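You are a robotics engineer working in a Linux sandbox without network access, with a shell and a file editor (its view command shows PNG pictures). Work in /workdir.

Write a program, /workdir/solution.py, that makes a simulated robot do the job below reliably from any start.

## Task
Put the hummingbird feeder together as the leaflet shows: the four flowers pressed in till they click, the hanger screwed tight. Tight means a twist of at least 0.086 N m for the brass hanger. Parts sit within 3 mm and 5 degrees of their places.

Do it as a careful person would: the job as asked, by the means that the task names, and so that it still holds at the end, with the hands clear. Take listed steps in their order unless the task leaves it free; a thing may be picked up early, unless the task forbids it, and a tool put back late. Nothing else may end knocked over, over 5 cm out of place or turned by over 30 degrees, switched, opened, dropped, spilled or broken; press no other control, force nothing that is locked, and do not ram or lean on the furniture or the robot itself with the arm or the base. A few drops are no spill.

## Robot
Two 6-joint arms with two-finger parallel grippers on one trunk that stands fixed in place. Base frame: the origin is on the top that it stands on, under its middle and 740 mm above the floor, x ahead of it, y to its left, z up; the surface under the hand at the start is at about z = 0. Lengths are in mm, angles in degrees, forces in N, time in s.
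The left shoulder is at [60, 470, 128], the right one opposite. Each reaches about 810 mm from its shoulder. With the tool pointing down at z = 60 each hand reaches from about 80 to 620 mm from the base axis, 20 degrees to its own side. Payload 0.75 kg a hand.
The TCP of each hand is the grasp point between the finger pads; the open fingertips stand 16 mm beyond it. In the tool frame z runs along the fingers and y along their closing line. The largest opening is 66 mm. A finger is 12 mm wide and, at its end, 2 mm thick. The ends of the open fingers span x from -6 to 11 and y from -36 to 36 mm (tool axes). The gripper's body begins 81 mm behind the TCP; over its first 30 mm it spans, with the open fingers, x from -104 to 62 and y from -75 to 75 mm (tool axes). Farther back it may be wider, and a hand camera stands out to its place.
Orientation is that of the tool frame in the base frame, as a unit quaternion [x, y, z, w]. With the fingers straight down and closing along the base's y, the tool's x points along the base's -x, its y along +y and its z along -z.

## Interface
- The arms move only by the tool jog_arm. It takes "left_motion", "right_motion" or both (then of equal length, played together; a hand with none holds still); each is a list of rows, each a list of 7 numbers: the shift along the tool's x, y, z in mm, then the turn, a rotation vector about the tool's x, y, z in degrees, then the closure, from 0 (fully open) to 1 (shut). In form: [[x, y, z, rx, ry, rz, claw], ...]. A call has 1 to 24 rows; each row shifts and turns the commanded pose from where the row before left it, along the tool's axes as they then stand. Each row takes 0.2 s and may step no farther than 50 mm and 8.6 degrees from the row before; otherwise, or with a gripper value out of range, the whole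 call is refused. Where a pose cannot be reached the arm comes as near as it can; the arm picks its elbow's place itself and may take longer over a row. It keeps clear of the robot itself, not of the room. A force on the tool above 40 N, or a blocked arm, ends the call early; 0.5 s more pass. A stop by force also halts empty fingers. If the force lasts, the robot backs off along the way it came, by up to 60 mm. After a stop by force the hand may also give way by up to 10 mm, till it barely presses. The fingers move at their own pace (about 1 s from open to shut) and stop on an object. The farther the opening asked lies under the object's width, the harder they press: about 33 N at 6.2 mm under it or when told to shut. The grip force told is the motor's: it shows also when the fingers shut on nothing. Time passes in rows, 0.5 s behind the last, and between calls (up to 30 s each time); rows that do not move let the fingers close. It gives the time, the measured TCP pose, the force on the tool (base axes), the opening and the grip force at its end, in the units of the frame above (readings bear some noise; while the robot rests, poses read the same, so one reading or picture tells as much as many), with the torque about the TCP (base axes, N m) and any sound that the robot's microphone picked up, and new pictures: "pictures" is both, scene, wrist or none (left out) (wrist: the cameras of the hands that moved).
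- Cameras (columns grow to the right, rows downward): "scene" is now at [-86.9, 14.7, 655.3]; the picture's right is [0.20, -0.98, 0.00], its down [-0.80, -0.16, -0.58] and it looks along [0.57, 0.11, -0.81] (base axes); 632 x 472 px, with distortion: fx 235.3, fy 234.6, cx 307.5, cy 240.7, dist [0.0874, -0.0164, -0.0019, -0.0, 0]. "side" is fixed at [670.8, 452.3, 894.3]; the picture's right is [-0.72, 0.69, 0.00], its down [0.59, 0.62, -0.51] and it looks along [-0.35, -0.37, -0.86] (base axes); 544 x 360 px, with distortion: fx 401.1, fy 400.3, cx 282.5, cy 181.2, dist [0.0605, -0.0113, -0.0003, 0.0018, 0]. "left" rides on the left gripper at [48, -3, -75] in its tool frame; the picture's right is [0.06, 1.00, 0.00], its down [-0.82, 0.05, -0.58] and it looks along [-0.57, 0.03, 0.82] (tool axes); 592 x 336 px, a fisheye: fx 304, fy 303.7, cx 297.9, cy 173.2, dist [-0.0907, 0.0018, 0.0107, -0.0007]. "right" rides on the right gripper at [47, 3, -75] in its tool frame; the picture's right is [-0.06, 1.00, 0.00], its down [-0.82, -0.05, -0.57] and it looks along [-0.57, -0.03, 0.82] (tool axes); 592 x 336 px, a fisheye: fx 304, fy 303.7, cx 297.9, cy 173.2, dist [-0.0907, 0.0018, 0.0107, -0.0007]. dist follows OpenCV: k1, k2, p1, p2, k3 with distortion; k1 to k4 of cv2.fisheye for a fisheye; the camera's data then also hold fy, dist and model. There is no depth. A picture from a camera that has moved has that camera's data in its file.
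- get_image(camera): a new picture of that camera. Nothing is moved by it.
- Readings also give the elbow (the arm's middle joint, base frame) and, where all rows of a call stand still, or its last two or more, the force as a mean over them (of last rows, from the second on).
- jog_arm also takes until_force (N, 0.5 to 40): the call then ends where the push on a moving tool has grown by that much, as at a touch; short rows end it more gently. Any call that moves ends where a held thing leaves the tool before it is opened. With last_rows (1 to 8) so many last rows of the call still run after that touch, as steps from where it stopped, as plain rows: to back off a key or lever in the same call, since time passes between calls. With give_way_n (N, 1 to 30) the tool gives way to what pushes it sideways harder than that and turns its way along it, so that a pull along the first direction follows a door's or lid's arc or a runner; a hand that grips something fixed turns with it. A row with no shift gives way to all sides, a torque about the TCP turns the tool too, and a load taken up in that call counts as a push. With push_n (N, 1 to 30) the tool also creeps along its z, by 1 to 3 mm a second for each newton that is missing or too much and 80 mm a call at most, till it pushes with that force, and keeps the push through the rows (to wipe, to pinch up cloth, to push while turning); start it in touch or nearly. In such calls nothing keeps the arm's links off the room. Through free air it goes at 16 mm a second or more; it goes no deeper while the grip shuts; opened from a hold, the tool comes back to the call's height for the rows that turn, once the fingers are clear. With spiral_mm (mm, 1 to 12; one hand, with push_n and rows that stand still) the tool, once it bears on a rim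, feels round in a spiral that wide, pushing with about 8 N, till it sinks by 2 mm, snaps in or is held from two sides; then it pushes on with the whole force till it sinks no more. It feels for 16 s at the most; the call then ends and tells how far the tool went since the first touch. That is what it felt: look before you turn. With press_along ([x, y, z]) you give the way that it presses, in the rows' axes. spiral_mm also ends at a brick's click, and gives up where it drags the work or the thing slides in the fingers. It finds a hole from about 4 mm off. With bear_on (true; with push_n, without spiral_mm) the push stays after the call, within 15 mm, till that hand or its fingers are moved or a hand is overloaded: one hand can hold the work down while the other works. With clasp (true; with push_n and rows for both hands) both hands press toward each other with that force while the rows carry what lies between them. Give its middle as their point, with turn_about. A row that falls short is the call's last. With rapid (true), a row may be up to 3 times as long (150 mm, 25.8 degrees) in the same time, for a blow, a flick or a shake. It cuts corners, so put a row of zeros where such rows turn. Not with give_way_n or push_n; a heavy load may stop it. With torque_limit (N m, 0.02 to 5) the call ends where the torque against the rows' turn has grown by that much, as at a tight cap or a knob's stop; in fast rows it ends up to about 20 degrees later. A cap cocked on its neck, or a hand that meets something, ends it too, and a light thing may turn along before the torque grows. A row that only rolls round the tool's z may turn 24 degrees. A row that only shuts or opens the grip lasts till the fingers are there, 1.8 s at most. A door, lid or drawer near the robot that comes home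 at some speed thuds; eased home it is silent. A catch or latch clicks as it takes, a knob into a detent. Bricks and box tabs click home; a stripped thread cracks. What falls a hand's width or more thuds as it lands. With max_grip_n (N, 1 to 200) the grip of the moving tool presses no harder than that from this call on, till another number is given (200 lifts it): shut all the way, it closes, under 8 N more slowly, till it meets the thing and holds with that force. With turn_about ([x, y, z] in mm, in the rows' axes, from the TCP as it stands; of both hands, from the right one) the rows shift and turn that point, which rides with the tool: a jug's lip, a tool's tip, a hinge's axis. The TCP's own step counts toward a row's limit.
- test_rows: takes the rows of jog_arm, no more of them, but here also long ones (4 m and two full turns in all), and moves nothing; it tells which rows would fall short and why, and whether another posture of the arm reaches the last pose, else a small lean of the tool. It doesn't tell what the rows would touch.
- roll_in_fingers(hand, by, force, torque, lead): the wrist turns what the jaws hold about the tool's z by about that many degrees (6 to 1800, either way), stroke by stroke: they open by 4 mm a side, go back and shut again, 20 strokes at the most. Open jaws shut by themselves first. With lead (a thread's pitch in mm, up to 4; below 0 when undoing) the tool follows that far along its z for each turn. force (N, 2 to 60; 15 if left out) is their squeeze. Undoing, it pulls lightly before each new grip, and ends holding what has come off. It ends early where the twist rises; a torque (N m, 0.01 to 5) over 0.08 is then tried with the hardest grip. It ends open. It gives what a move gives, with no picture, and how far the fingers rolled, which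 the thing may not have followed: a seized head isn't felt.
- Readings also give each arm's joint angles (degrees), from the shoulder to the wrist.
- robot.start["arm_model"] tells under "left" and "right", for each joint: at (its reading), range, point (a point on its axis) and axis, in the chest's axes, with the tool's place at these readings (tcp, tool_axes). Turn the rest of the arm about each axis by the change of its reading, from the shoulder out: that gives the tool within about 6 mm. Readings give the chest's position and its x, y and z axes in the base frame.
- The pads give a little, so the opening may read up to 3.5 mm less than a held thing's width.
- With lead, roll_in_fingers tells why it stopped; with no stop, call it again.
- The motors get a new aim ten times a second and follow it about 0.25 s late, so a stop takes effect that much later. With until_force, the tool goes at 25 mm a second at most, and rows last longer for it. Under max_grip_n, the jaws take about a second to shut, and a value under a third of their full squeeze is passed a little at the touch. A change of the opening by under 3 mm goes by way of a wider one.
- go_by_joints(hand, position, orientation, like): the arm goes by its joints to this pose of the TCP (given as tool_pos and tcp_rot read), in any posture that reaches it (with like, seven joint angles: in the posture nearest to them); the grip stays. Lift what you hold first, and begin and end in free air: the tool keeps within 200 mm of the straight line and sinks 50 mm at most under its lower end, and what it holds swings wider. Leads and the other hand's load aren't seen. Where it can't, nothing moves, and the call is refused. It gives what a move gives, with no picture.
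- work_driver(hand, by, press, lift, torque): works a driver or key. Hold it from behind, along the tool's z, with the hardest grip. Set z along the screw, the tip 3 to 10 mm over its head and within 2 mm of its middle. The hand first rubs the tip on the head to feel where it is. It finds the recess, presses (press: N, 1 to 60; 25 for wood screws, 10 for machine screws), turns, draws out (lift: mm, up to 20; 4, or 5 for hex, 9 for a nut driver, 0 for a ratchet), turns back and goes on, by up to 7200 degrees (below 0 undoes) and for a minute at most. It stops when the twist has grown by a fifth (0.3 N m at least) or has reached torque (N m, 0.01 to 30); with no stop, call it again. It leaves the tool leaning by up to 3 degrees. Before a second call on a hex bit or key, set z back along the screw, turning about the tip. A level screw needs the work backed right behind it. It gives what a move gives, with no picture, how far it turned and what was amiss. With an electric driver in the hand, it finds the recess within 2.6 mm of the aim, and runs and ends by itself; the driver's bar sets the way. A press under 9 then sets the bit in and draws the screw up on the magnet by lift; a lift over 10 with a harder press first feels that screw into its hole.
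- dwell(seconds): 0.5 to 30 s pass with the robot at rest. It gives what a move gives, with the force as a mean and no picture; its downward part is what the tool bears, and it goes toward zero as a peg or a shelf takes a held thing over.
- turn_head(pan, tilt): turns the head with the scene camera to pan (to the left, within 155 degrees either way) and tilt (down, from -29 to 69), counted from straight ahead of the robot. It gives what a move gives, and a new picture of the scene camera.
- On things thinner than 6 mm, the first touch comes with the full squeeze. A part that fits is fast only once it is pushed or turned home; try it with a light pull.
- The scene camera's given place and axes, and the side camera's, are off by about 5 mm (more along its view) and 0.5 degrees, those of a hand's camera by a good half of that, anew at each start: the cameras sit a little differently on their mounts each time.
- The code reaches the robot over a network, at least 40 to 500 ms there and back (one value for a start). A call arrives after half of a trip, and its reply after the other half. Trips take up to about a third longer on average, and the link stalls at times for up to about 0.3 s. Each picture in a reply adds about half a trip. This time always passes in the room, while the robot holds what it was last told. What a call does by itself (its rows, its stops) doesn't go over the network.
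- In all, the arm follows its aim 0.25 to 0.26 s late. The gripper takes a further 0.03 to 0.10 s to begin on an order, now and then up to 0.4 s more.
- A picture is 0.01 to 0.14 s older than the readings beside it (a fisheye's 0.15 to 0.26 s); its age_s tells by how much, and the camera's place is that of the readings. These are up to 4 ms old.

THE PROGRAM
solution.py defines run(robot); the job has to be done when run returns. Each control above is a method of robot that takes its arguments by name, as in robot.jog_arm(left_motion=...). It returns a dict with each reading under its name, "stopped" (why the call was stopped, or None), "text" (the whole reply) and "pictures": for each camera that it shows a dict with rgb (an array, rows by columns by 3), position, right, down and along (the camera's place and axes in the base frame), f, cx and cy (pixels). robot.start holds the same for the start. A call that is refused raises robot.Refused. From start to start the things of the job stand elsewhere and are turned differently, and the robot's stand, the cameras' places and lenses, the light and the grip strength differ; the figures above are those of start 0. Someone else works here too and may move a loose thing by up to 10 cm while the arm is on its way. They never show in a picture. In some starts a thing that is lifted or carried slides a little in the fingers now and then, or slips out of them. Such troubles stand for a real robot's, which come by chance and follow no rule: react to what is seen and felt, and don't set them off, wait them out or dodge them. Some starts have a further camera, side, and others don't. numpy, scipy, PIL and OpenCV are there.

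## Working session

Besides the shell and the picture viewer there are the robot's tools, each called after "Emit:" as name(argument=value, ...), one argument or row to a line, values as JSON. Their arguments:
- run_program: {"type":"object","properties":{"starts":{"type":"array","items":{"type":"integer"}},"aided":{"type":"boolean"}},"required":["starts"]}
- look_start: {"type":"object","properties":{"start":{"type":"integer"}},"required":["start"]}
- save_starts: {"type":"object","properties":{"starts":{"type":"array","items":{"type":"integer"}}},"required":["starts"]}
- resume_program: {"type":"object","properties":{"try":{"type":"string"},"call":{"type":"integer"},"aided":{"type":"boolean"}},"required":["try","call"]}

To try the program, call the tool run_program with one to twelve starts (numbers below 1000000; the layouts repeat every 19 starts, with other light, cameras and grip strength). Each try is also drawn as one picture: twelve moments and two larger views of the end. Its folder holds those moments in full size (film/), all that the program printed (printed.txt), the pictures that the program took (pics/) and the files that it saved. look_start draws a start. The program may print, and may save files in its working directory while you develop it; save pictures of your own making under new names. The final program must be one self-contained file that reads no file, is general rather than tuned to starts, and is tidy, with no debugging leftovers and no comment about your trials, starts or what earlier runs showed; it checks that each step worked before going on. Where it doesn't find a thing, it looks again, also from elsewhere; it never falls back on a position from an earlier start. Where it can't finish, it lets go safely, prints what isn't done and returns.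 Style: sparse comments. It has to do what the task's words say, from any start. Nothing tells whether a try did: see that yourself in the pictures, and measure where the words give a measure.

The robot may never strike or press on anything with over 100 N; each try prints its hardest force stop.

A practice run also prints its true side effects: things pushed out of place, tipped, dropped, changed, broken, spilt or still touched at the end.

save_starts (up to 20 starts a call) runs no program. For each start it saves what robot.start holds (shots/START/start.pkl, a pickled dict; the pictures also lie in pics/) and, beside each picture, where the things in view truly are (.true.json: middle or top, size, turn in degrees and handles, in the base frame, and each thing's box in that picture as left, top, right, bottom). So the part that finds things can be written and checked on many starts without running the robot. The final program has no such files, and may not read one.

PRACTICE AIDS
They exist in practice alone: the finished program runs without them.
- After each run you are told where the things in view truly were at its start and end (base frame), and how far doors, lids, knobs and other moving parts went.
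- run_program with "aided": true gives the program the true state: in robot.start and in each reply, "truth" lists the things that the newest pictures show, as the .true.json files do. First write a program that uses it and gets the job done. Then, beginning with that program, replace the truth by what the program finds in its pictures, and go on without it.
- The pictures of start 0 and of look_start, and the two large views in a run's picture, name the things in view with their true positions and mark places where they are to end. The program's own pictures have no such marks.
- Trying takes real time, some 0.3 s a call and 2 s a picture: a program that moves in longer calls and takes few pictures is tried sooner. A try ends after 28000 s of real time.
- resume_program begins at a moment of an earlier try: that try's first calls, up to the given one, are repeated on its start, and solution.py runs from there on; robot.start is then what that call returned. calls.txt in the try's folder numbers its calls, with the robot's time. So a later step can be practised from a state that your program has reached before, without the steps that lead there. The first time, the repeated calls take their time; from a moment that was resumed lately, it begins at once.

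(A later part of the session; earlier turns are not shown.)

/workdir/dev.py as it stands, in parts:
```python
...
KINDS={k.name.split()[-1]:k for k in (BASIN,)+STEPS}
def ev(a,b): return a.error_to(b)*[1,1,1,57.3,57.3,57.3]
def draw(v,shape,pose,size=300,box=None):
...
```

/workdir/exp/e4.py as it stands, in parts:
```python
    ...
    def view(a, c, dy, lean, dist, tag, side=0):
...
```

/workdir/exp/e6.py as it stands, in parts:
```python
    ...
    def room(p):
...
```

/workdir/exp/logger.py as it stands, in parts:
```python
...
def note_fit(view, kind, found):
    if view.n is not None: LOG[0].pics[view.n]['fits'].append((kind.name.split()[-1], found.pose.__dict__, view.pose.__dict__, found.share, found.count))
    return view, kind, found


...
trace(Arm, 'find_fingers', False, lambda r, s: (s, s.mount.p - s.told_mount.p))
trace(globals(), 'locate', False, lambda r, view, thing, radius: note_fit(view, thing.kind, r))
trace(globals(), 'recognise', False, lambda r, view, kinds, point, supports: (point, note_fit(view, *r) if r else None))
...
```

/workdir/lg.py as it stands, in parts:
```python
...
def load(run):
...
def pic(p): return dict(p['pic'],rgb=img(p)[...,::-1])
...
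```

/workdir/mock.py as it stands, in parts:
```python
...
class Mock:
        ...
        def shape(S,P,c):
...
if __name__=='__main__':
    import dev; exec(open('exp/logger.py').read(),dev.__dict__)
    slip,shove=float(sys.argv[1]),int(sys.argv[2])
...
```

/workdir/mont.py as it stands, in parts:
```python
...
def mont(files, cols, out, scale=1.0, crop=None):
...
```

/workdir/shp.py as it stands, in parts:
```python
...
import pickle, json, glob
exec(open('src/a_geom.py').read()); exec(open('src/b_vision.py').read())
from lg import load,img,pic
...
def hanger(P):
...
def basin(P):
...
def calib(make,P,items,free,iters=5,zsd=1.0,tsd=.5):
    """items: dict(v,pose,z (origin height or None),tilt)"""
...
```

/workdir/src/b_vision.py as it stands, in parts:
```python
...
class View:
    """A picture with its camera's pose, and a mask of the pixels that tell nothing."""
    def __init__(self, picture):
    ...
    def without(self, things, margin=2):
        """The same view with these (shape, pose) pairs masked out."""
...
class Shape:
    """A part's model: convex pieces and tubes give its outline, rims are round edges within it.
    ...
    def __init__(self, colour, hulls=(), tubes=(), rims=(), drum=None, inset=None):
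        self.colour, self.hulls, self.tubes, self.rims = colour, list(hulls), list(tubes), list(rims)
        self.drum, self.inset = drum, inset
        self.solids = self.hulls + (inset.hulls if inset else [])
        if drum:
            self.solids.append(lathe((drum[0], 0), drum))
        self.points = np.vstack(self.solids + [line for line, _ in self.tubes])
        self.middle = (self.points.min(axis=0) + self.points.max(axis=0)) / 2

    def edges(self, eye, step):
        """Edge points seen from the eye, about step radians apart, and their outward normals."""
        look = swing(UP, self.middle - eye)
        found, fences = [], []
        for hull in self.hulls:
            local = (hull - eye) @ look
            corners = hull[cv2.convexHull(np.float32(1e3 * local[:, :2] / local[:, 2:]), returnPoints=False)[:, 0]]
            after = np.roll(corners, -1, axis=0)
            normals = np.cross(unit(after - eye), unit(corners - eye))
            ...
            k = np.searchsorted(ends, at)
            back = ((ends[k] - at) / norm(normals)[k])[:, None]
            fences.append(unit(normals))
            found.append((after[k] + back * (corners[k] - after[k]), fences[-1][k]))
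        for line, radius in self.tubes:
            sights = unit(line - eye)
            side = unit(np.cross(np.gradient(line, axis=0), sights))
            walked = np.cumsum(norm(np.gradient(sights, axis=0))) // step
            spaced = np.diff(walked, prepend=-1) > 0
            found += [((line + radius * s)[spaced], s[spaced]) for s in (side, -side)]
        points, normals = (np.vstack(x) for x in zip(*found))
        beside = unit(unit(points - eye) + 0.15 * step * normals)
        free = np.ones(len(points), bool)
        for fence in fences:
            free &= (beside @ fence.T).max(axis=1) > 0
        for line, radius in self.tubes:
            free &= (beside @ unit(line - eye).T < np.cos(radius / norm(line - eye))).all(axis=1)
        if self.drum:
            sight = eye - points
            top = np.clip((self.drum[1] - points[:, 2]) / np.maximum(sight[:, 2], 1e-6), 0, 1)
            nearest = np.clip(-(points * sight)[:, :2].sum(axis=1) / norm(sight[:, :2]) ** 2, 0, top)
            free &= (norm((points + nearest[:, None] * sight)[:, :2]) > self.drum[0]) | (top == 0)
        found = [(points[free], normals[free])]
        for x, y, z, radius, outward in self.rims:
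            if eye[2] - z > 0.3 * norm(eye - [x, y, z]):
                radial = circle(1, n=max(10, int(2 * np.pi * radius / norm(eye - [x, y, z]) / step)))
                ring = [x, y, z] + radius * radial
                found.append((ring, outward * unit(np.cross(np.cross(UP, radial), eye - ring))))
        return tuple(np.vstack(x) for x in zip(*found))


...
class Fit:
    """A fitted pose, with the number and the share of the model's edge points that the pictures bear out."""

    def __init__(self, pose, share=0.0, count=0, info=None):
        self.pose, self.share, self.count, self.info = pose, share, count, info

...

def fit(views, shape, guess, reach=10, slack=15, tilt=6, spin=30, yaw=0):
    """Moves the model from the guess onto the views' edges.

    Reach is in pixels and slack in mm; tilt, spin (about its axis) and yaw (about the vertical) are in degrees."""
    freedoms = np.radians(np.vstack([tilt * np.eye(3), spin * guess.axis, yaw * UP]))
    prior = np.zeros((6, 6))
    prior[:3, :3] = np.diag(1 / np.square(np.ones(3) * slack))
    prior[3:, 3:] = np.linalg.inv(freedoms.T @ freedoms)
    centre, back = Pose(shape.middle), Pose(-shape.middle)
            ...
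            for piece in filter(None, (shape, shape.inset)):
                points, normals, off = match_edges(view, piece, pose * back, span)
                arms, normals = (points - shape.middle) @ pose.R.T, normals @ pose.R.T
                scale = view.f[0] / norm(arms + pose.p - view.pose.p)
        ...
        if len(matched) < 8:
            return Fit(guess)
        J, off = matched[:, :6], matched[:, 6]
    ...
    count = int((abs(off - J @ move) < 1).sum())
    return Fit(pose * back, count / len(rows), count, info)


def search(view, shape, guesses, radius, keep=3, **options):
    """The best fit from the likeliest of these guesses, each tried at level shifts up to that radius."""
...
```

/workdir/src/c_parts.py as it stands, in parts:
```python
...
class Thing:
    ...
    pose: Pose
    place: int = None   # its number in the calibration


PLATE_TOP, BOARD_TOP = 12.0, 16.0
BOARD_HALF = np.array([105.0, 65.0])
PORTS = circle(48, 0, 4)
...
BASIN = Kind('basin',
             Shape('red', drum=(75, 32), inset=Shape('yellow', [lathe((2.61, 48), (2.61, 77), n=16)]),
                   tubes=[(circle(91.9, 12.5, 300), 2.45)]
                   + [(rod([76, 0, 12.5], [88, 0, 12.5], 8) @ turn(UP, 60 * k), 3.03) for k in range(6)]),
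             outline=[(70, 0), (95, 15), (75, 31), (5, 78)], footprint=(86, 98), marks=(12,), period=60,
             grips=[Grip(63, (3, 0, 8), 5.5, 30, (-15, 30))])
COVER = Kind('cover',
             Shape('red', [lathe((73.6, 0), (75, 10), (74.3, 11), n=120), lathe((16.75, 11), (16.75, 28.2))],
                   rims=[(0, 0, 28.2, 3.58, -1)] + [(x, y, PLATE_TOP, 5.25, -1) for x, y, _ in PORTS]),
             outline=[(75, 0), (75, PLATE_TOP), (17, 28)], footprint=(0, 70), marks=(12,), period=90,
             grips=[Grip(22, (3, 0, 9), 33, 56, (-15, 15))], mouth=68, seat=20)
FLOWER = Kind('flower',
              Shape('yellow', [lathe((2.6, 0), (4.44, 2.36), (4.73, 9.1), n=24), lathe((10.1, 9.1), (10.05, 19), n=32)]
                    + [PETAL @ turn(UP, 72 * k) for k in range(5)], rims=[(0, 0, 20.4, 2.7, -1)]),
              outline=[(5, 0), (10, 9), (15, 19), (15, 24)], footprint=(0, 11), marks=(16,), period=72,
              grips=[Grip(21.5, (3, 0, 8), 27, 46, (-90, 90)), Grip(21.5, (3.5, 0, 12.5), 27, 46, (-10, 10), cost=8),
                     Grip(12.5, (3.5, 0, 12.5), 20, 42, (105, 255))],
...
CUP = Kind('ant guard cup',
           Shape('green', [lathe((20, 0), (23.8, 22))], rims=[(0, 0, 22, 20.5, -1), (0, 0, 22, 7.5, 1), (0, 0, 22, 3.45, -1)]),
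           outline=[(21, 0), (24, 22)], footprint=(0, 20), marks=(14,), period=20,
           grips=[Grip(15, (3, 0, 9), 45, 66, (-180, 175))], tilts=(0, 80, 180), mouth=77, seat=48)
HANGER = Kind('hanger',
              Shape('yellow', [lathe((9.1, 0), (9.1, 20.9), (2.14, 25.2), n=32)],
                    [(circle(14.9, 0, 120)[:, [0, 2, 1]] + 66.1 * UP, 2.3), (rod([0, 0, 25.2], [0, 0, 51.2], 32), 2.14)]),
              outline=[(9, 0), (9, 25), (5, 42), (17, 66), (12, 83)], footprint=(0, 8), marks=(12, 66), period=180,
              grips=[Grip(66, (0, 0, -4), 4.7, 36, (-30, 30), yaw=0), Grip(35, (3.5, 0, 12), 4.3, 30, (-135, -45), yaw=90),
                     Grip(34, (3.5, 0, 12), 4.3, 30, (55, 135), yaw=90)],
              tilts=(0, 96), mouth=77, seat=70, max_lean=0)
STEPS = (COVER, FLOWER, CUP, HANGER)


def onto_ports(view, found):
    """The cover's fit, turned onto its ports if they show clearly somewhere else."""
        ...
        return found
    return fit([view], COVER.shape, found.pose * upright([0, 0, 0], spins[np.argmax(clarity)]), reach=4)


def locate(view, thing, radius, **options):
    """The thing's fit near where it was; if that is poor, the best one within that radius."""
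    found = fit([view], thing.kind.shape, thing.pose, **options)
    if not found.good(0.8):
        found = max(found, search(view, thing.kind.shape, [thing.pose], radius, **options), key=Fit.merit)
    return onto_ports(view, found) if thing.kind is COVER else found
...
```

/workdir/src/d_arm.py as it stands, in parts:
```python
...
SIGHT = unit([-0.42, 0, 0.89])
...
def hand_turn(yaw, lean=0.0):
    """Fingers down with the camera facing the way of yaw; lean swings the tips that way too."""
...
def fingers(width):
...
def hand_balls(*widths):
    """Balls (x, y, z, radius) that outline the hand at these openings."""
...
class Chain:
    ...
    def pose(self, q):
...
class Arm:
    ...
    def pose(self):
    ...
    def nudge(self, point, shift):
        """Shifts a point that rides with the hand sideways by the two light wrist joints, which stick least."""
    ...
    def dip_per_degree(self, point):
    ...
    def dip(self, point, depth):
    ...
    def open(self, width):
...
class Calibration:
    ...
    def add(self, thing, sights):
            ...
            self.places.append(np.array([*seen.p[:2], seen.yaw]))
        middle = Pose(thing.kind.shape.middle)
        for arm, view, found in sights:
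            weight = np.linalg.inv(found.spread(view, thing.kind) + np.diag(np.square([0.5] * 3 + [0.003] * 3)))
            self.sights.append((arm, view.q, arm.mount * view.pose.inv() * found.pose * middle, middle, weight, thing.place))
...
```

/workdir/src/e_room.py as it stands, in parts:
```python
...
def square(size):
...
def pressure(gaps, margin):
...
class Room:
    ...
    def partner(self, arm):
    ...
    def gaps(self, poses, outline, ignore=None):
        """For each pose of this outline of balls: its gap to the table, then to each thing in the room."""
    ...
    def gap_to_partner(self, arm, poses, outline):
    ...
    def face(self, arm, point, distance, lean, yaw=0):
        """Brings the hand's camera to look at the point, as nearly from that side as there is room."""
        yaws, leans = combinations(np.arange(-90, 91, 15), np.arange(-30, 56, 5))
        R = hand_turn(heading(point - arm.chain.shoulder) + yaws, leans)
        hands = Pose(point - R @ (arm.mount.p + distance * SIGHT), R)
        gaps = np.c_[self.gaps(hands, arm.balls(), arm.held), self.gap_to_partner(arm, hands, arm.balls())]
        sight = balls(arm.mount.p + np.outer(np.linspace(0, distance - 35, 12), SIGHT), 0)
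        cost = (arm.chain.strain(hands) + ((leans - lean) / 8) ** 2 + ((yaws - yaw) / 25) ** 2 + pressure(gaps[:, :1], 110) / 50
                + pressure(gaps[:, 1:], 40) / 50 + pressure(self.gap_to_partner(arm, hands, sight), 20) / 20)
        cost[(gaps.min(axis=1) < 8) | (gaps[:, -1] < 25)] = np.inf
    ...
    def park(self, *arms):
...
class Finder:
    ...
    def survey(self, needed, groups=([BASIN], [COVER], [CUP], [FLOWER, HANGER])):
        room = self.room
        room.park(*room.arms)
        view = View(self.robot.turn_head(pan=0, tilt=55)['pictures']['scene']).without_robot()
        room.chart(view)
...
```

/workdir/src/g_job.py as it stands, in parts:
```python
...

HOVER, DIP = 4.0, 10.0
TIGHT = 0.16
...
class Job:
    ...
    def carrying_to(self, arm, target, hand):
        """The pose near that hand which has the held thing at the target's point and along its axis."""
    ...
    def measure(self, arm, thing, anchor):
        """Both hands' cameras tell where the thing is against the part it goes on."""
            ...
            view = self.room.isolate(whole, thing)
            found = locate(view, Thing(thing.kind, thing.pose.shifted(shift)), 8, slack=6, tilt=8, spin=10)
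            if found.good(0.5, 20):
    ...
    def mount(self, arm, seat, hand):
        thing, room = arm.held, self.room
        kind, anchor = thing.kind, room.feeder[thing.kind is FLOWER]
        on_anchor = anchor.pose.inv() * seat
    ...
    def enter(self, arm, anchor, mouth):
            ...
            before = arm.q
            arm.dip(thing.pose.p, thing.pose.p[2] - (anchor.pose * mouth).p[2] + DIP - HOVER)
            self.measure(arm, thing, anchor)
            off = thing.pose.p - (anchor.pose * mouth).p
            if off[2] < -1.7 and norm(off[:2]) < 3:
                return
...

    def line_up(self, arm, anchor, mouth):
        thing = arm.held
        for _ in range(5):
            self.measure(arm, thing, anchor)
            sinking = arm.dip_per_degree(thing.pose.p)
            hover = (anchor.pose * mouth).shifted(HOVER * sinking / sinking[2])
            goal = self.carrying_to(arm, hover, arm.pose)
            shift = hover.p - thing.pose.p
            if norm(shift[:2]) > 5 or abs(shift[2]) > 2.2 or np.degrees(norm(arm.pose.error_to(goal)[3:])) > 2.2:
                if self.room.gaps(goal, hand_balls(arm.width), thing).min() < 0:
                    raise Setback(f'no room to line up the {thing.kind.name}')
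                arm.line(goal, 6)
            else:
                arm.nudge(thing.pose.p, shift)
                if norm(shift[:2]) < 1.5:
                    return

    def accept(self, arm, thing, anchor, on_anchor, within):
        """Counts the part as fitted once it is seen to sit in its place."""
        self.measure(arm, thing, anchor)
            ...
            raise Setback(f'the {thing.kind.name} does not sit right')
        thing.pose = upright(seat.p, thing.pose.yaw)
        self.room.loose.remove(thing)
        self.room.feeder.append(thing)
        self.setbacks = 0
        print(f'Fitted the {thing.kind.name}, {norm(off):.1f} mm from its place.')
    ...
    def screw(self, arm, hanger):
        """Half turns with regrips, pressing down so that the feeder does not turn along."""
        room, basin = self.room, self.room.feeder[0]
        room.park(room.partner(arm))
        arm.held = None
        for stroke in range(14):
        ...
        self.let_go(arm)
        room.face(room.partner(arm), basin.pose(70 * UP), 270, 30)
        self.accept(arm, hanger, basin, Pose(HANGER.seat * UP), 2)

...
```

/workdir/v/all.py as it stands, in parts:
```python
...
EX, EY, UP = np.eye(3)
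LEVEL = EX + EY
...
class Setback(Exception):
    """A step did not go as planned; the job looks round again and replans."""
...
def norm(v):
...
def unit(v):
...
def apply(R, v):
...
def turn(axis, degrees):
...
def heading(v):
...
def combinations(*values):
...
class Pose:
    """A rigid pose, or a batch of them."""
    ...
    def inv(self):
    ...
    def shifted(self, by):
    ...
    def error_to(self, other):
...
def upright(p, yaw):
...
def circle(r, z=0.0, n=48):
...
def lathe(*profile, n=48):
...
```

View /workdir/v/s.png

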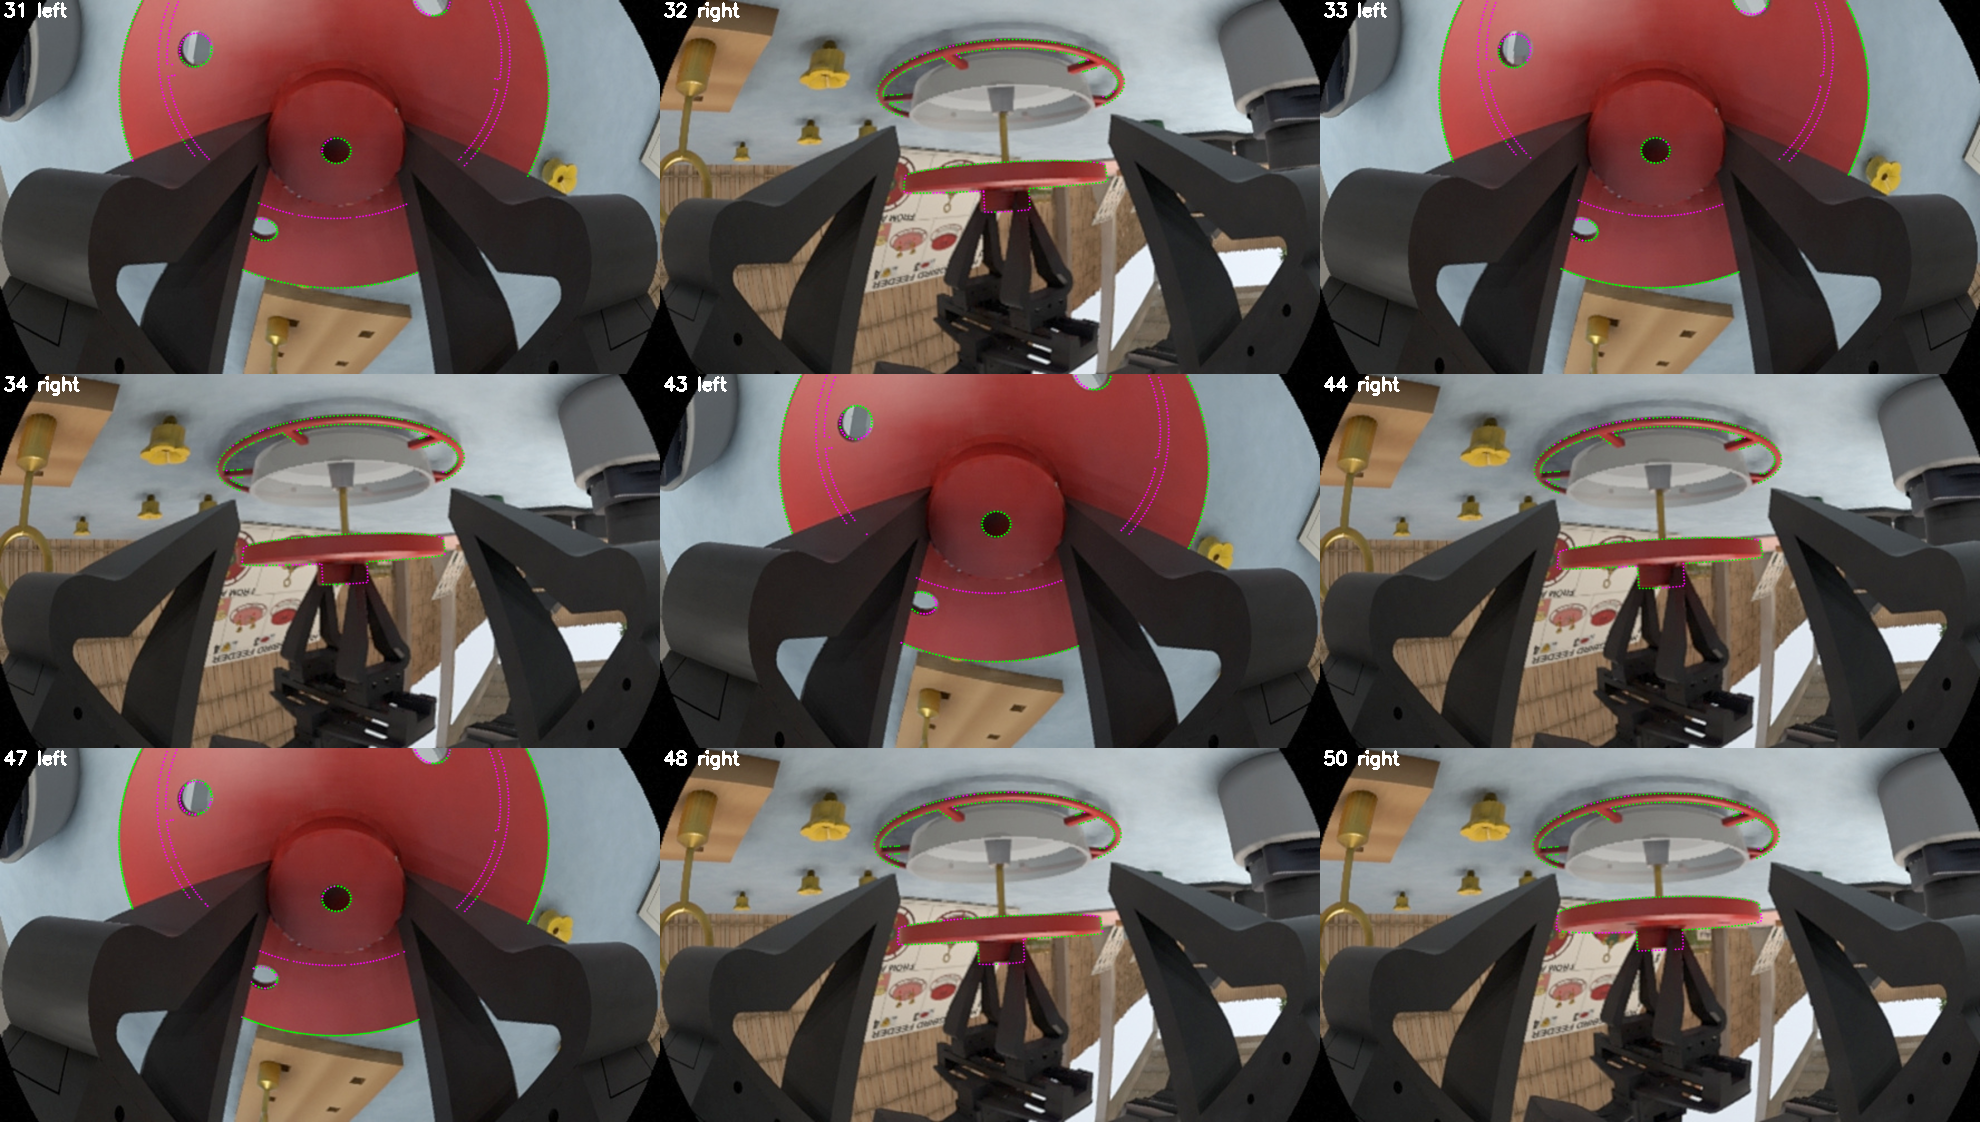

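```bash
cd /workdir && python3 - <<'E'
import re
def sub(f,a,b,n=1):
    s=open(f).read(); assert s.count(a)>=1,(f,a); assert n==0 or s.count(a)==n,(f,a,s.count(a)); open(f,'w').write(s.replace(a,b))
V='src/b_vision.py'
sub(V,"""    A drum (radius, height) hides what lies behind it; an inset is a piece of another colour.\"\"\"""","""    A drum (radius, height) hides the tubes behind it; an inset is a piece of another colour.\"\"\"""")
sub(V,"""        self.middle = (self.points.min(axis=0) + self.points.max(axis=0)) / 2
""","""        self.middle = (self.points.min(axis=0) + self.points.max(axis=0)) / 2
        self.radius = norm(self.points[:, :2]).max()

    def behind_drum(self, points, eye):
        radius, height = self.drum or (0, 0)
        sight = eye - points
        top = np.clip((height - points[:, 2]) / np.maximum(sight[:, 2], 1e-6), 0, 1)
        nearest = np.clip(-(points * sight)[:, :2].sum(axis=1) / norm(sight[:, :2]) ** 2, 0, top)
        return norm((points + nearest[:, None] * sight)[:, :2]) < radius
""")
sub(V,"""            spaced = np.diff(walked, prepend=-1) > 0
""","""            spaced = (np.diff(walked, prepend=-1) > 0) & ~self.behind_drum(line, eye)
""")
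s=open(V).read(); i=s.index("        beside = unit(unit(points - eye) + 0.15"); j=s.index("        found = [(points[free], normals[free])]")
s=s[:i]+"""        beside = unit(unit(points - eye) + np.reshape([0.15, 1], (2, 1, 1)) * step * normals)
        free = np.ones(len(points), bool)
        for fence in fences:
            free &= (beside @ fence.T).max(axis=2).min(axis=0) > 0
        for line, radius in self.tubes:
            free &= (beside @ unit(line - eye).T < np.cos(radius / norm(line - eye))).all(axis=(0, 2))
"""+s[j:]
i=s.index("    def __init__(self, pose, share=0.0"); j=s.index("def fit(views")
s=s[:i]+'''    def __init__(self, shape, pose, share=0.0, count=0, info=None):
        self.shape, self.pose, self.share, self.count, self.info = shape, pose, share, count, info

    def good(self, share=0.55, count=20):
        return self.share >= share and self.count >= count

    def merit(self):
        return self.share * self.count

    def spread(self, view):
        """Its covariance about the part's middle; distance and tilt suffer most from edges that are seen a little off."""
        sight = self.pose(self.shape.middle) - view.pose.p
        pixel = norm(sight) / view.f[0]
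        doubt = (0.2 + 8 * (1 - self.share) ** 2) * pixel / self.shape.radius
        floor = np.diag(np.square([0.2 * pixel] * 3 + [2 * doubt] * 3))
        floor[:3, :3] += np.outer(sight, sight) * doubt ** 2
        return np.linalg.inv(self.info + np.diag([1e-4] * 3 + [1] * 3)) + floor


'''+s[j:]
s=s.replace("return Fit(guess)","return Fit(shape, guess)").replace("return Fit(pose * back,","return Fit(shape, pose * back,")
open(V,'w').write(s)
P='src/c_parts.py'
sub(P,"""    place: int = None   # its number in the calibration
""","""    place: int = None   # its number in the calibration

    def __post_init__(self):
        self.shape = self.kind.shape
""")
sub(P,"""STEPS = (COVER, FLOWER, CUP, HANGER)
""","""STEPS = (COVER, FLOWER, CUP, HANGER)
COVER_ON_BASIN = Shape('red', COVER.shape.hulls, [(circle(91.9, 12.5 - COVER.seat, 300), 2.45)], COVER.shape.rims, (75, PLATE_TOP),
                       Shape('yellow', [BASIN.shape.inset.points - COVER.seat * UP]))
""")
sub(P,"return fit([view], COVER.shape, found.pose * upright","return fit([view], found.shape, found.pose * upright")
sub(P,"""def locate(view, thing, radius, **options):
    \"\"\"The thing's fit near where it was; if that is poor, the best one within that radius.\"\"\"
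    found = fit([view], thing.kind.shape, thing.pose, **options)
    if not found.good(0.8):
        found = max(found, search(view, thing.kind.shape, [thing.pose], radius, **options), key=Fit.merit)""","""def locate(view, thing, radius, shift=0, **options):
    \"\"\"The thing's fit near where it was; if that is poor, the best one within that radius.\"\"\"
    guess = thing.pose.shifted(shift)
    found = fit([view], thing.shape, guess, **options)
    if not found.good(0.8):
        found = max(found, search(view, thing.shape, [guess], radius, **options), key=Fit.merit)""")
sub('src/d_arm.py',"found.spread(view, thing.kind)","found.spread(view)")
sub('src/d_arm.py',"Pose(thing.kind.shape.middle)","Pose(thing.shape.middle)")
J='src/g_job.py'
sub(J,"middle = Pose(thing.kind.shape.middle)","middle = Pose(thing.shape.middle)")
sub(J,"found.spread(view, thing.kind)","found.spread(view)")
sub(J,"locate(view, Thing(thing.kind, thing.pose.shifted(shift)), 8, slack=6","locate(view, thing, 8, shift, slack=6")
sub(J,"kind, anchor = thing.kind, room.feeder[thing.kind is FLOWER]","kind, anchor = thing.kind, room.feeder[:2][-1]")
sub(J,"""        thing.pose = upright(seat.p, thing.pose.yaw)
""","""        thing.pose = upright(seat.p, thing.pose.yaw)
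        if thing.kind is COVER:
            thing.shape = COVER_ON_BASIN
""")
sub(J,"if off[2] < -1.7 and norm(off[:2]) < 3:","if off[2] < -1.7 and norm(off[:2]) < 6:")
s=open(J).read(); i=s.index("    def line_up("); j=s.index("    def accept(")
s=s[:i]+'''    def line_up(self, arm, anchor, mouth):
        """Brings the held part a little above the mouth, onto the arc along which it will dip."""
        thing = arm.held
        for _ in range(6):
            self.measure(arm, thing, anchor)
            target, sinking = anchor.pose * mouth, arm.dip_per_degree(thing.pose.p)
            rise, height = sinking / sinking[2], thing.pose.p[2] - target.p[2]
            goal = self.carrying_to(arm, target.shifted(HOVER * rise), arm.pose)
            shift = target.p + height * rise - thing.pose.p
            if norm(shift) > 6 or abs(height - HOVER) > 4 or np.degrees(norm(arm.pose.error_to(goal)[3:])) > 2.2:
                if self.room.gaps(goal, hand_balls(arm.width), thing).min() < 0:
                    raise Setback(f'no room to line up the {thing.kind.name}')
                arm.line(goal, 6)
            elif norm(shift) > 0.7:
                arm.nudge(thing.pose.p, shift)
            if norm(shift) < 1.5 and abs(height - HOVER) < 4:
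                return

'''+s[j:]
s=s.replace("HOVER, DIP = 4.0, 10.0","HOVER, DIP = 5.0, 6.5").replace("(anchor.pose * mouth).p[2] + DIP - HOVER)","(anchor.pose * mouth).p[2] + DIP)")
s=s.replace("""        room.face(room.partner(arm), basin.pose(70 * UP), 270, 30)
        self.accept(arm, hanger, basin, Pose(HANGER.seat * UP), 2)""","""        room.face(room.partner(arm), hanger.pose.p, 270, 30)
        self.accept(arm, hanger, room.feeder[1], Pose((HANGER.seat - COVER.seat) * UP), 2)""").replace("        room, basin = self.room, self.room.feeder[0]\n        room.park(room.partner(arm))\n        arm.held = None","        room = self.room\n        room.park(room.partner(arm))\n        arm.held = None")
s=s.replace("arm.dip(thing.pose.p, thing.pose.p[2] - (anchor.pose * mouth).p[2] + DIP)","part = arm.pose(arm.in_hand.p)\n            arm.dip(part, part[2] - (anchor.pose * mouth).p[2] + DIP)")
open(J,'w').write(s)
R='src/e_room.py'
sub(R,"""        yaws, leans = combinations(np.arange(-90, 91, 15), np.arange(-30, 56, 5))
        R = hand_turn(heading(point - arm.chain.shoulder) + yaws, leans)
        hands = Pose(point - R @ (arm.mount.p + distance * SIGHT), R)""","""        yaws, leans, farther = combinations(np.arange(-90, 91, 15), np.arange(-30, 56, 5), [0, 35, 70])
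        R = hand_turn(heading(point - arm.chain.shoulder) + yaws, leans)
        hands = Pose(point - apply(R, arm.mount.p + np.outer(distance + farther, SIGHT)), R)""")
sub(R,"""((yaws - yaw) / 25) ** 2 + pressure(gaps[:, :1], 110) / 50
                + pressure(gaps[:, 1:], 40) / 50 + pressure(self.gap_to_partner(arm, hands, sight), 20) / 20)""","""((yaws - yaw) / 25) ** 2 + (farther / 30) ** 2
                + pressure(gaps[:, :1], 110) / 50 + pressure(gaps[:, 1:], 40) / 50
                + pressure(self.gap_to_partner(arm, hands, sight), 20) / 20)""")
sub('exp/logger.py',"lambda r, view, thing, radius: note_fit","lambda r, view, thing, *a: note_fit")
sub('exp/logger.py',"append((kind.name.split()[-1], found.pose","append((kind.name.split()[-1] if found.shape is not COVER_ON_BASIN else 'feeder', found.pose")
sub('dev.py',"def ev(","KINDS['feeder']=copy.copy(COVER); KINDS['feeder'].shape=COVER_ON_BASIN\ndef ev(")
E
cat > t16.py <<'E'
# refit logged cover fits with the combined model
from dev import *
ims=[]
for run in ('013_start42','013_start44','013_start45'):
    D=load(run); E={'left':[],'right':[]}
    for n,e in enumerate(D['pics']):
        F={f[0]:f for f in e['fits']}
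        if 'flower' in F and 'cover' in F:
            v=View(pic(e)); v.pose=Pose(**F['cover'][2]); tool=v.pose*Pose(**e['mount'][e['h']]).inv(); v=v.without([(fingers(e['r'][e['h']+'_grip_width']),tool)])
            T={k:[t for t in e['truth'] if k in t['name']] for k in ('flower','cover')}; C=Pose(**F['cover'][1]); P=Pose(**F['flower'][1])
            tc=np.array(T['cover'][0]['centre'])-14*UP; v=v.without([(FLOWER.shape,P)])
            th=Thing(COVER,upright(tc+[2,-2,0]+np.random.normal(size=3)*LEVEL*1.5,C.yaw)); old=locate(v,th,25,slack=6,tilt=1.5,spin=10); th.shape=COVER_ON_BASIN; c=locate(v,th,25,slack=6,tilt=1.5,spin=10)
            E[e['h']].append(np.r_[c.pose.p-tc,c.pose.tilt,c.share,c.count,old.pose.p-tc,old.pose.tilt])
            if n in (66,68,70,69,96,90,41,42,47,48) and len(ims)<12: ims.append(draw(v,c.shape,c.pose,480))
    for h in E: print(run,h,len(E[h]),'\n mean',np.mean(E[h],0),'\n sd  ',np.std(E[h],0))
mont(ims,4,'v/a.png',1)
E
OMP_NUM_THREADS=1 python3 t16.py
```

```text
013_start42 left 4 
 mean [  1.97   2.73  -0.85   0.39   0.77 313.5    2.32   5.09  -0.34   0.49] 
 sd   [ 0.16  0.2   0.07  0.08  0.04 20.9   0.18  0.96  0.19  0.2 ]
013_start42 right 4 
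 mean [  0.45   2.47  -1.32   0.87   0.9  365.75   0.82   2.48  -1.99   0.35] 
 sd   [ 0.11  0.48  0.08  0.13  0.02 27.03  0.09  0.53  0.05  0.22]
013_start44 left 7 
 mean [ -1.44   5.49   0.09   0.19   0.8  363.71  -0.69   5.92   0.16   0.29] 
 sd   [ 0.42  0.4   0.13  0.04  0.04 19.37  0.21  0.19  0.08  0.03]
013_start44 right 7 
 mean [ -1.92   1.96  -0.05   0.75   0.86 408.    -1.45   1.89  -0.52   0.22] 
 sd   [ 0.26  0.33  0.25  0.21  0.03 18.34  0.15  0.28  0.16  0.1 ]
013_start45 left 26 
 mean [  1.8   -2.74  -0.57   0.13   0.93 259.88   2.1   -2.63  -0.55   0.12] 
 sd   [0.48 0.67 0.21 0.07 0.02 6.39 0.36 0.58 0.26 0.06]
013_start45 right 26 
 mean [  1.38  -1.93   0.51   0.6    0.93 130.27   1.22  -1.95   2.28   1.95] 
 sd   [ 0.45  0.95  0.16  0.59  0.05 67.41  1.37  1.66  2.49  1.67]
```

View /workdir/v/a.png

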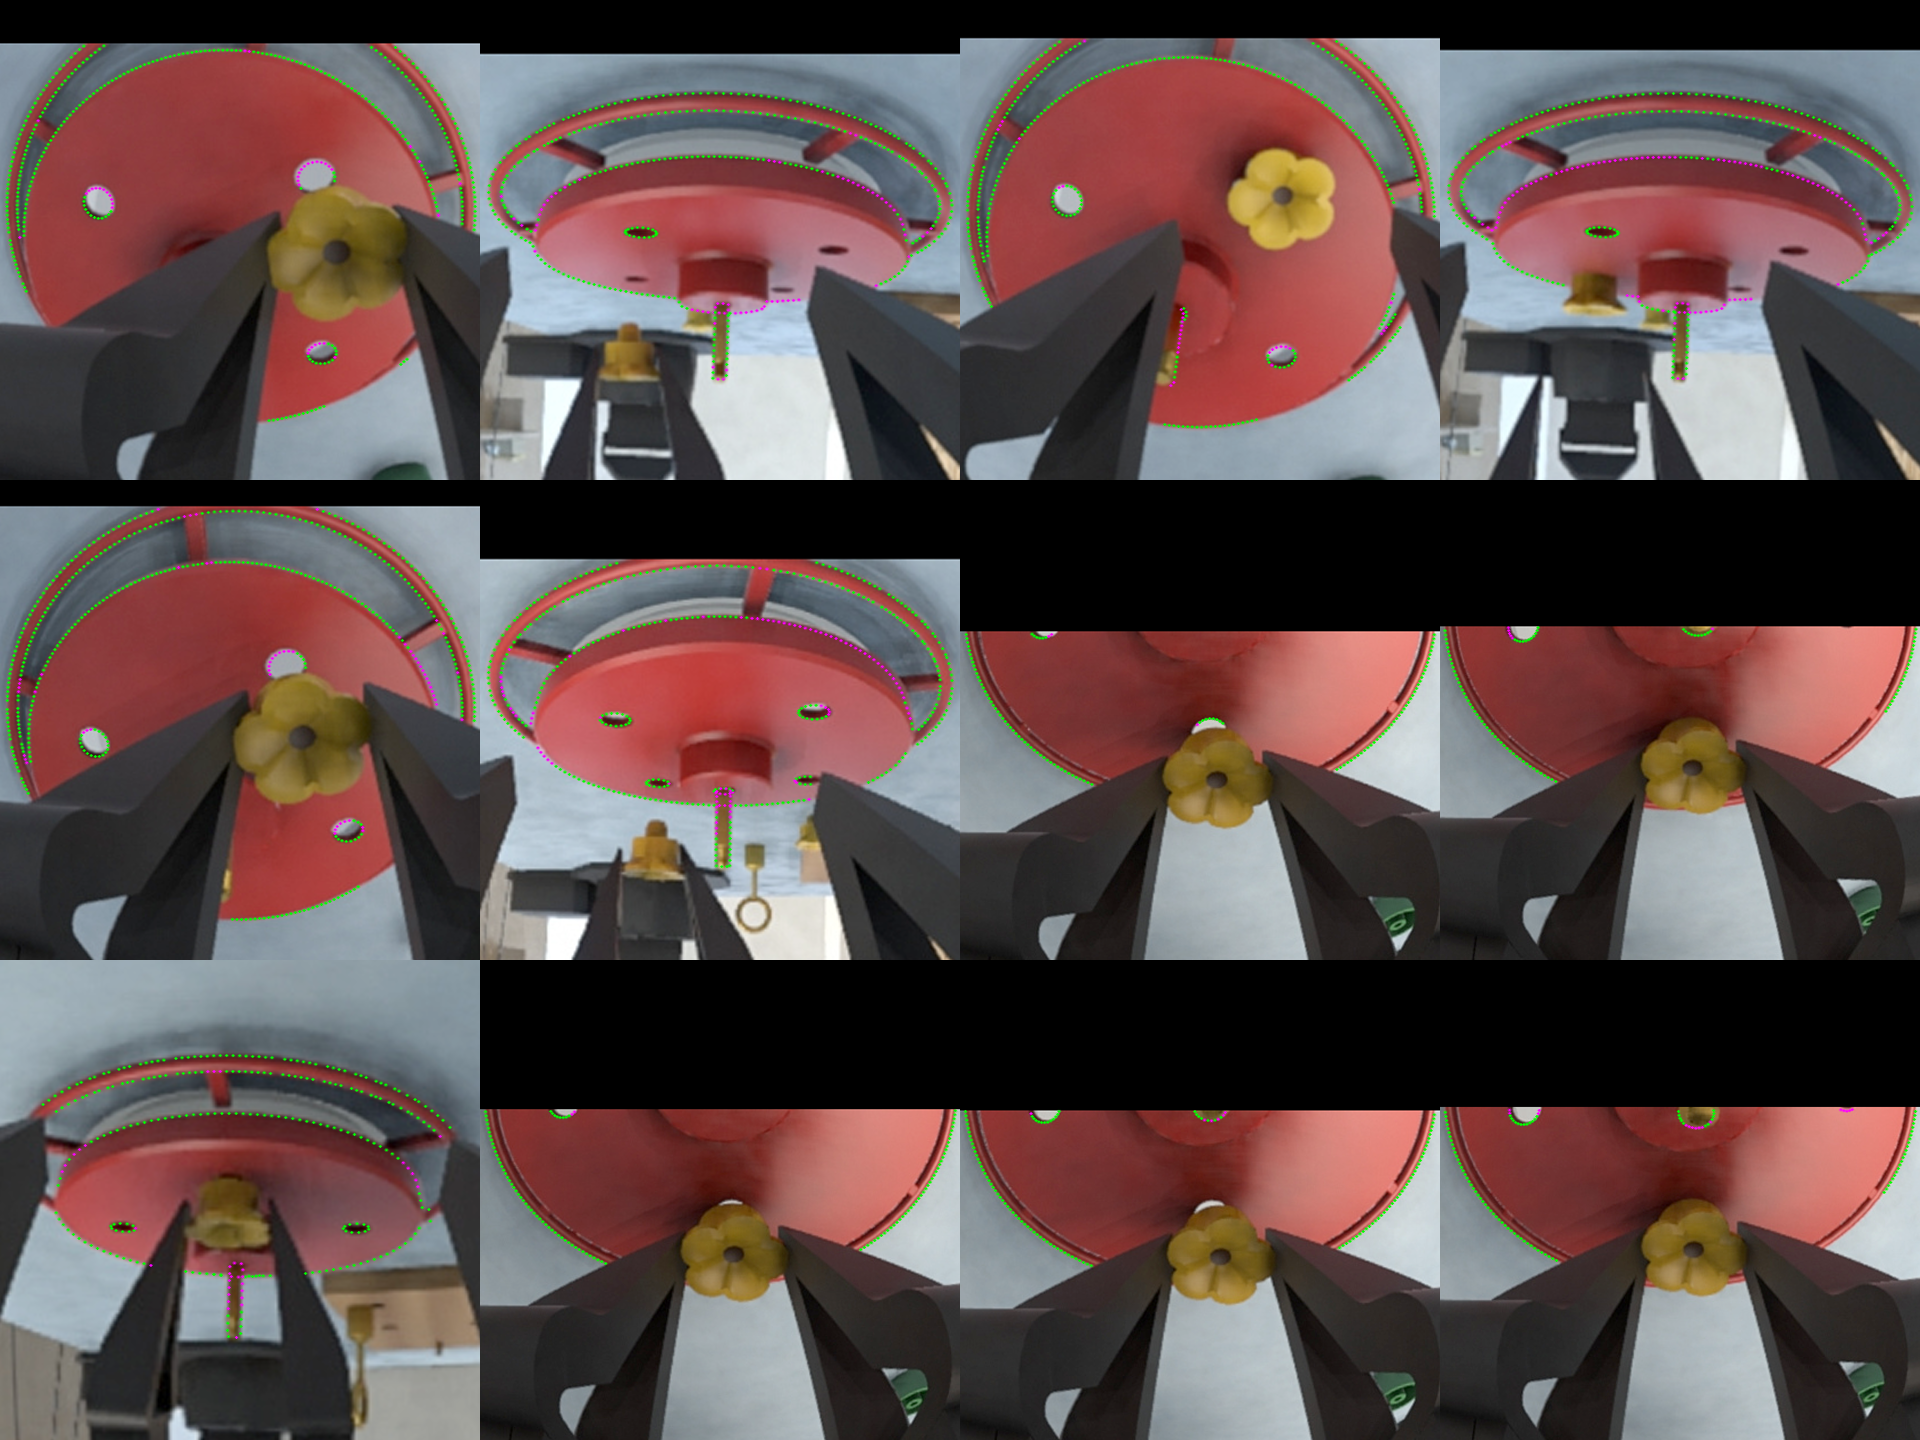

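```bash
cd /workdir && cat shp.py | head -70; cat lg.py | head -30
```

```text
# dev: parametric shapes, calibration, overlays
import pickle, json, glob
exec(open('src/a_geom.py').read()); exec(open('src/b_vision.py').read())
from lg import load,img,pic
from mont import mont
np.set_printoptions(precision=2,suppress=True,linewidth=200)
def flower(P):
    pet=Pose([P['pr'],0,P['pz']],turn(EY,-P['pt']))(np.vstack([circle(1,0,32)*[P['pa'],P['pb'],0]+[0,0,z] for z in (-P['th'],P['th'])]))
    pet=np.vstack([pet,circle(P['fr'],P['fz'],20)[[0,1,2,18,19]],[[0,0,P['fz']],[0,0,P['cz']]]])
    return Shape('yellow',[lathe((P['tip'],0),(P['sr'],P['sz']),(P['sr2'],P['bz']),n=24),lathe((P['br'],P['bz']),(P['br2'],P['bt']),n=32)]+[pet@turn(UP,72*k).T for k in range(5)],rims=[(0,0,P['ez'],P['er'],-1)])
PF=dict(pr=7.84,pz=22.4,pt=11.5,pa=7,pb=7.3,th=.6,tip=3.2,sr=4.55,sr2=4.7,sz=2.4,bz=8.7,br=10.2,br2=10.2,bt=19,ez=19.9,er=2.74,fr=10.2,fz=18.5,cz=22.5)
def hanger(P):
    ring=circle(P['R'],0,120)[np.r_[:120,0]][:,[0,2,1]]+[0,0,P['rz']]
    return Shape('yellow',[lathe((P['br'],0),(P['br'],P['bz']),(P['sr'],P['cz']),n=32)],[(ring,P['r']),(rod([0,0,P['cz']],[0,0,P['rz']-P['R']],32),P['sr'])])
PH=dict(R=14.75,r=2.25,rz=65.1,br=9,bz=20.3,cz=25.7,sr=2.06)
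def cover(P):
    return Shape('red',[lathe((P['R0'],0),(P['R'],P['z1']),(P['R2'],P['z']),n=120),lathe((P['br'],P['z']),(P['br'],P['H']))],rims=[(0,0,P['H'],P['hr'],-1)]+[(*(P['pr']*turn(UP,90*k)[:2,0]),P['pz'],P['pd'],-1) for k in range(4)])
PC=dict(R0=74,R=75,z1=9.2,R2=73,z=11.4,br=16.7,H=27.5,hr=3.6,pr=48,pd=5.45,pz=11.3)
def cup(P):
    return Shape('green',[lathe((P['R0'],0),(P['R'],P['H']))],rims=[(0,0,P['H'],P['Ri'],-1),(0,0,P['sz'],P['so'],1),(0,0,P['sz'],P['si'],-1)])
PU=dict(R0=20.6,R=24,H=22,Ri=20.95,sz=22,so=7.55,si=3.65)
def basin(P):
    return Shape('red',[],[(circle(P['R'],P['z'],300)[np.r_[:300,0]],P['r'])]+[(rod([P['s0'],0,P['z']],[P['R']-4,0,P['z']],8)@turn(UP,60*k).T,P['sr']) for k in range(6)],drum=(74,31),inset=Shape('yellow',[lathe((P['rr'],P['r0']),(P['rr'],P['r1']),n=16)]))
PB=dict(R=92,r=2.45,z=12.3,s0=75,sr=3.05,rr=2.65,r0=28,r1=76.7)
def edges_of(v,S,pose,r): return tuple(np.concatenate(x) for x in zip(*[match_edges(v,q,pose,r) for q in (S,S.inset) if q]))
def draw(v,shape,pose,size=300,box=None):
    X,D,off=edges_of(v,shape,pose,2)
    uv=v.project(pose(shape.points)); lo=np.maximum(uv.min(0)-8,0); hi=np.minimum(uv.max(0)+8,v.rgb.shape[1::-1]); c=(lo+hi)/2; w=max(20,(hi-lo).max())
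    if box: c,w=np.array(box[:2]),box[2]
    s=size/w; M=np.array([[s,0,size/2-s*c[0]],[0,s,size/2-s*c[1]]])
    im=cv2.warpAffine(np.uint8(255*(np.clip(v.rgb[...,::-1],0,255)/255)**.8),M,(size,size),flags=cv2.INTER_CUBIC)
    for p,o in zip(v.project(pose(X)),off):
        cv2.circle(im,tuple(np.int32((M@np.r_[p,1])*16)),14,(0,255,0) if abs(o)<1 else (255,0,255),-1,cv2.LINE_AA,4)
    return im
def calib(make,P,items,free,iters=5,zsd=1.0,tsd=.5):
    """items: dict(v,pose,z (origin height or None),tilt)"""
    from scipy.spatial import cKDTree
    P=dict(P)
    for it in range(iters):
        S=make(P); Sd=[make({**P,k:P[k]+.05}) for k in free]
        A=np.zeros((len(free),)*2); b=np.zeros(len(free)); st=[]
        for x in items:
            v=x['v']; F=fit([v],S,x['pose'],reach=4,tilt=x.get('tsd',tsd),slack=(10,10,x.get('zsd',zsd)/3)); x['fit']=F
            if not F.good(.5): continue
            x['pose']=Pose(F.pose.p*LEVEL+x['pose'].p*UP,swing(F.pose.axis,x['pose'].axis)@F.pose.R if x.get('tsd',tsd)<2 else F.pose.R); pose=F.pose
            st.append((F.share,F.pose.p[2]-x['pose'].p[2]))
            X,D,off=edges_of(v,S,pose,3); ok=np.isfinite(off); X,D,off=X[ok],D[ok],off[ok]
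            e=(pose.inv()*v.pose).p; f=v.f[0]; ray=unit(X-e)
            def dist(Sx):
                Y,N=(np.vstack(z) for z in zip(*[q.edges(e,.7/f) for q in (Sx,Sx.inset) if q])); _,k=cKDTree(np.c_[unit(Y-e)*f,N*3]).query(np.c_[ray*f,D*3])
                return ((unit(Y[k]-e)-ray)*N[k]).sum(1)*f
            d0=dist(S); Js=np.clip(np.array([(dist(s)-d0)/.05 for s in Sd]).T,-6,6)
            Dw=D@pose.R.T; Jp=np.c_[Dw,np.cross(X@pose.R.T,Dw)]*(f/norm(X-e))[:,None]
            w=1/(1+(off/.8)**2)**2
            pr=np.zeros((6,6)); pr[:3,:3]=np.diag([1e-3,1e-3,1/x.get('zsd',zsd)**2]); al=np.outer(pose.axis,pose.axis); pr[3:,3:]=(np.eye(3)-al)/np.radians(x.get('tsd',tsd))**2+al
            H=Jp.T@(Jp*w[:,None])+pr; C=Js.T@(Jp*w[:,None])
            A+=Js.T@(Js*w[:,None])-C@np.linalg.solve(H,C.T); b+=Js.T@(w*off)-C@np.linalg.solve(H,Jp.T@(w*off)+pr@pose.error_to(x['pose']))
        d=np.linalg.solve(A+np.eye(len(free))*1.0,b)
        for k,x in zip(free,np.clip(d,-1,1)): P[k]=round(P[k]+x,2)
        if it==iters-1: print(it,len(st),'of',len(items),np.mean(st,0),{k:float(P[k]) for k in free})
    print('sigma',np.sqrt(np.diag(np.linalg.inv(A+1e-3*np.eye(len(free))))))
    return P
def views(): return pickle.load(open('v/views.pkl','rb'))
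def V(e):
    v=View(pic(e))
    if 'cam' in e: v.pose=Pose(*e['cam']); v=v.without_robot().without([(Shape('dark',e['fingers']),Pose())])
    return v
import pickle, cv2, numpy as np, sys
from mont import mont
def load(run):
    D=pickle.load(open('runs/%s/log.pkl'%run,'rb'))
    return D
def img(p): return cv2.imdecode(p['pic']['jpg'],1)
def pic(p): return dict(p['pic'],rgb=img(p)[...,::-1])
if __name__=='__main__':
    # lg.py cols scale run:i,j run:k ...   (suffix r = rotate 180)
    ims=[]
    for a in sys.argv[3:]:
        run,ids=a.split(':'); D=load(run)
        for i in ids.split(','):
            im=img(D['pics'][int(i.rstrip('r'))])
            if im.shape[0]==336: im=im[:,46:-46]
            im=np.uint8(255*(im/255.)**.8)
            if i.endswith('r'): im=im[::-1,::-1]
            im=np.ascontiguousarray(im); cv2.putText(im,run+':'+i,(3,12),0,.4,(0,255,255),1); ims.append(im)
    mont(ims,int(sys.argv[1]),'v/a.png',float(sys.argv[2]))
```

```bash
cd /workdir && cat > t18.py <<'E'
# calibrate the cover-on-basin shape
from dev import *
src=open('shp.py').read(); exec(src[src.index('def edges_of'):src.index('def draw')]); exec(src[src.index('def calib'):src.index('def views')])
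def make(P):
    return Shape('red',[lathe((P['R0'],0),(P['R'],P['z1']),(P['R2'],P['z']),n=120),lathe((P['br'],11),(P['br'],P['H']))],[(circle(P['RR'],P['rz'],300),P['r'])],
        [(0,0,P['H'],P['hr'],-1)]+[(*(P['pr']*turn(UP,90*k)[:2,0]),P['pz'],P['pd'],-1) for k in range(4)],(75,12),Shape('yellow',[lathe((P['rr'],P['r0']),(P['rr'],P['r1']),n=16)]))
P=dict(R0=73.6,R=75,z1=10,R2=74.3,z=11,br=16.75,H=28.2,hr=3.58,pr=48,pd=5.25,pz=12,RR=91.9,rz=-7.5,r=2.45,rr=2.61,r0=28,r1=57)
items=[]
for run in sys.argv[1:]:
    D=load(run); last={}
    for n,e in enumerate(D['pics']):
        F={f[0]:f for f in e['fits']}; c=F.get('feeder') or ('flower' in F and F.get('cover'))
        if c:
            V=Pose(**c[2])
            if e['h'] in last and norm(last[e['h']]-V.p)<6 and np.random.rand()<.8: continue
            last[e['h']]=V.p
            v=View(pic(e)); v.pose=V; tool=v.pose*Pose(**e['mount'][e['h']]).inv(); v=v.without([(fingers(e['r'][e['h']+'_grip_width']),tool)])
            v=v.without([(KINDS[k].shape,Pose(**F[k][1])) for k in F if k in ('flower','cup','hanger')],4); C=Pose(**c[1])
            if C.tilt<1.2: items.append(dict(v=v,pose=upright(C.p,C.yaw),zsd=3,tsd=.5))
print(len(items))
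P=calib(make,P,items,['R0','R','z1','R2','z','br','H','hr','pr','pd','pz','rz','r','rr','r1'],6)
S=make(P); mont([draw(x['v'],S,x['fit'].pose,480) for x in items[::len(items)//12+1]],4,'v/a.png',1)
print([round(x['fit'].share,2) for x in items]); print(np.array([x['fit'].pose.p[2] for x in items]))
E
OMP_NUM_THREADS=1 python3 t18.py 013_start42 013_start44 013_start45
```

```text
26
5 26 of 26 [ 0.91 -0.25] {'R0': 73.28, 'R': 74.73, 'z1': 10.57, 'R2': 72.22, 'z': 12.69, 'br': 16.69, 'H': 28.78, 'hr': 3.78, 'pr': 47.78, 'pd': 5.6, 'pz': 12.46, 'rz': -6.63, 'r': 2.37, 'rr': 2.51, 'r1': 58.26}
sigma [0.07 0.03 0.1  0.26 0.19 0.48 0.16 0.14 0.05 0.03 0.08 0.06 0.01 0.06 0.2 ]
[0.97, 0.87, 0.98, 0.97, 0.86, 0.92, 0.85, 0.93, 0.82, 0.87, 0.92, 0.86, 0.81, 0.81, 0.87, 0.95, 0.95, 0.91, 0.94, 0.91, 0.96, 0.94, 0.96, 0.97, 0.97, 0.96]
[18.18 18.41 18.15 18.15 18.54 18.   18.56 19.52 19.22 19.57 19.78 19.37 19.31 19.75 19.68 19.82 19.21 20.04 19.1  19.43 19.5  19.54 19.73 19.72 19.8  19.7 ]
```

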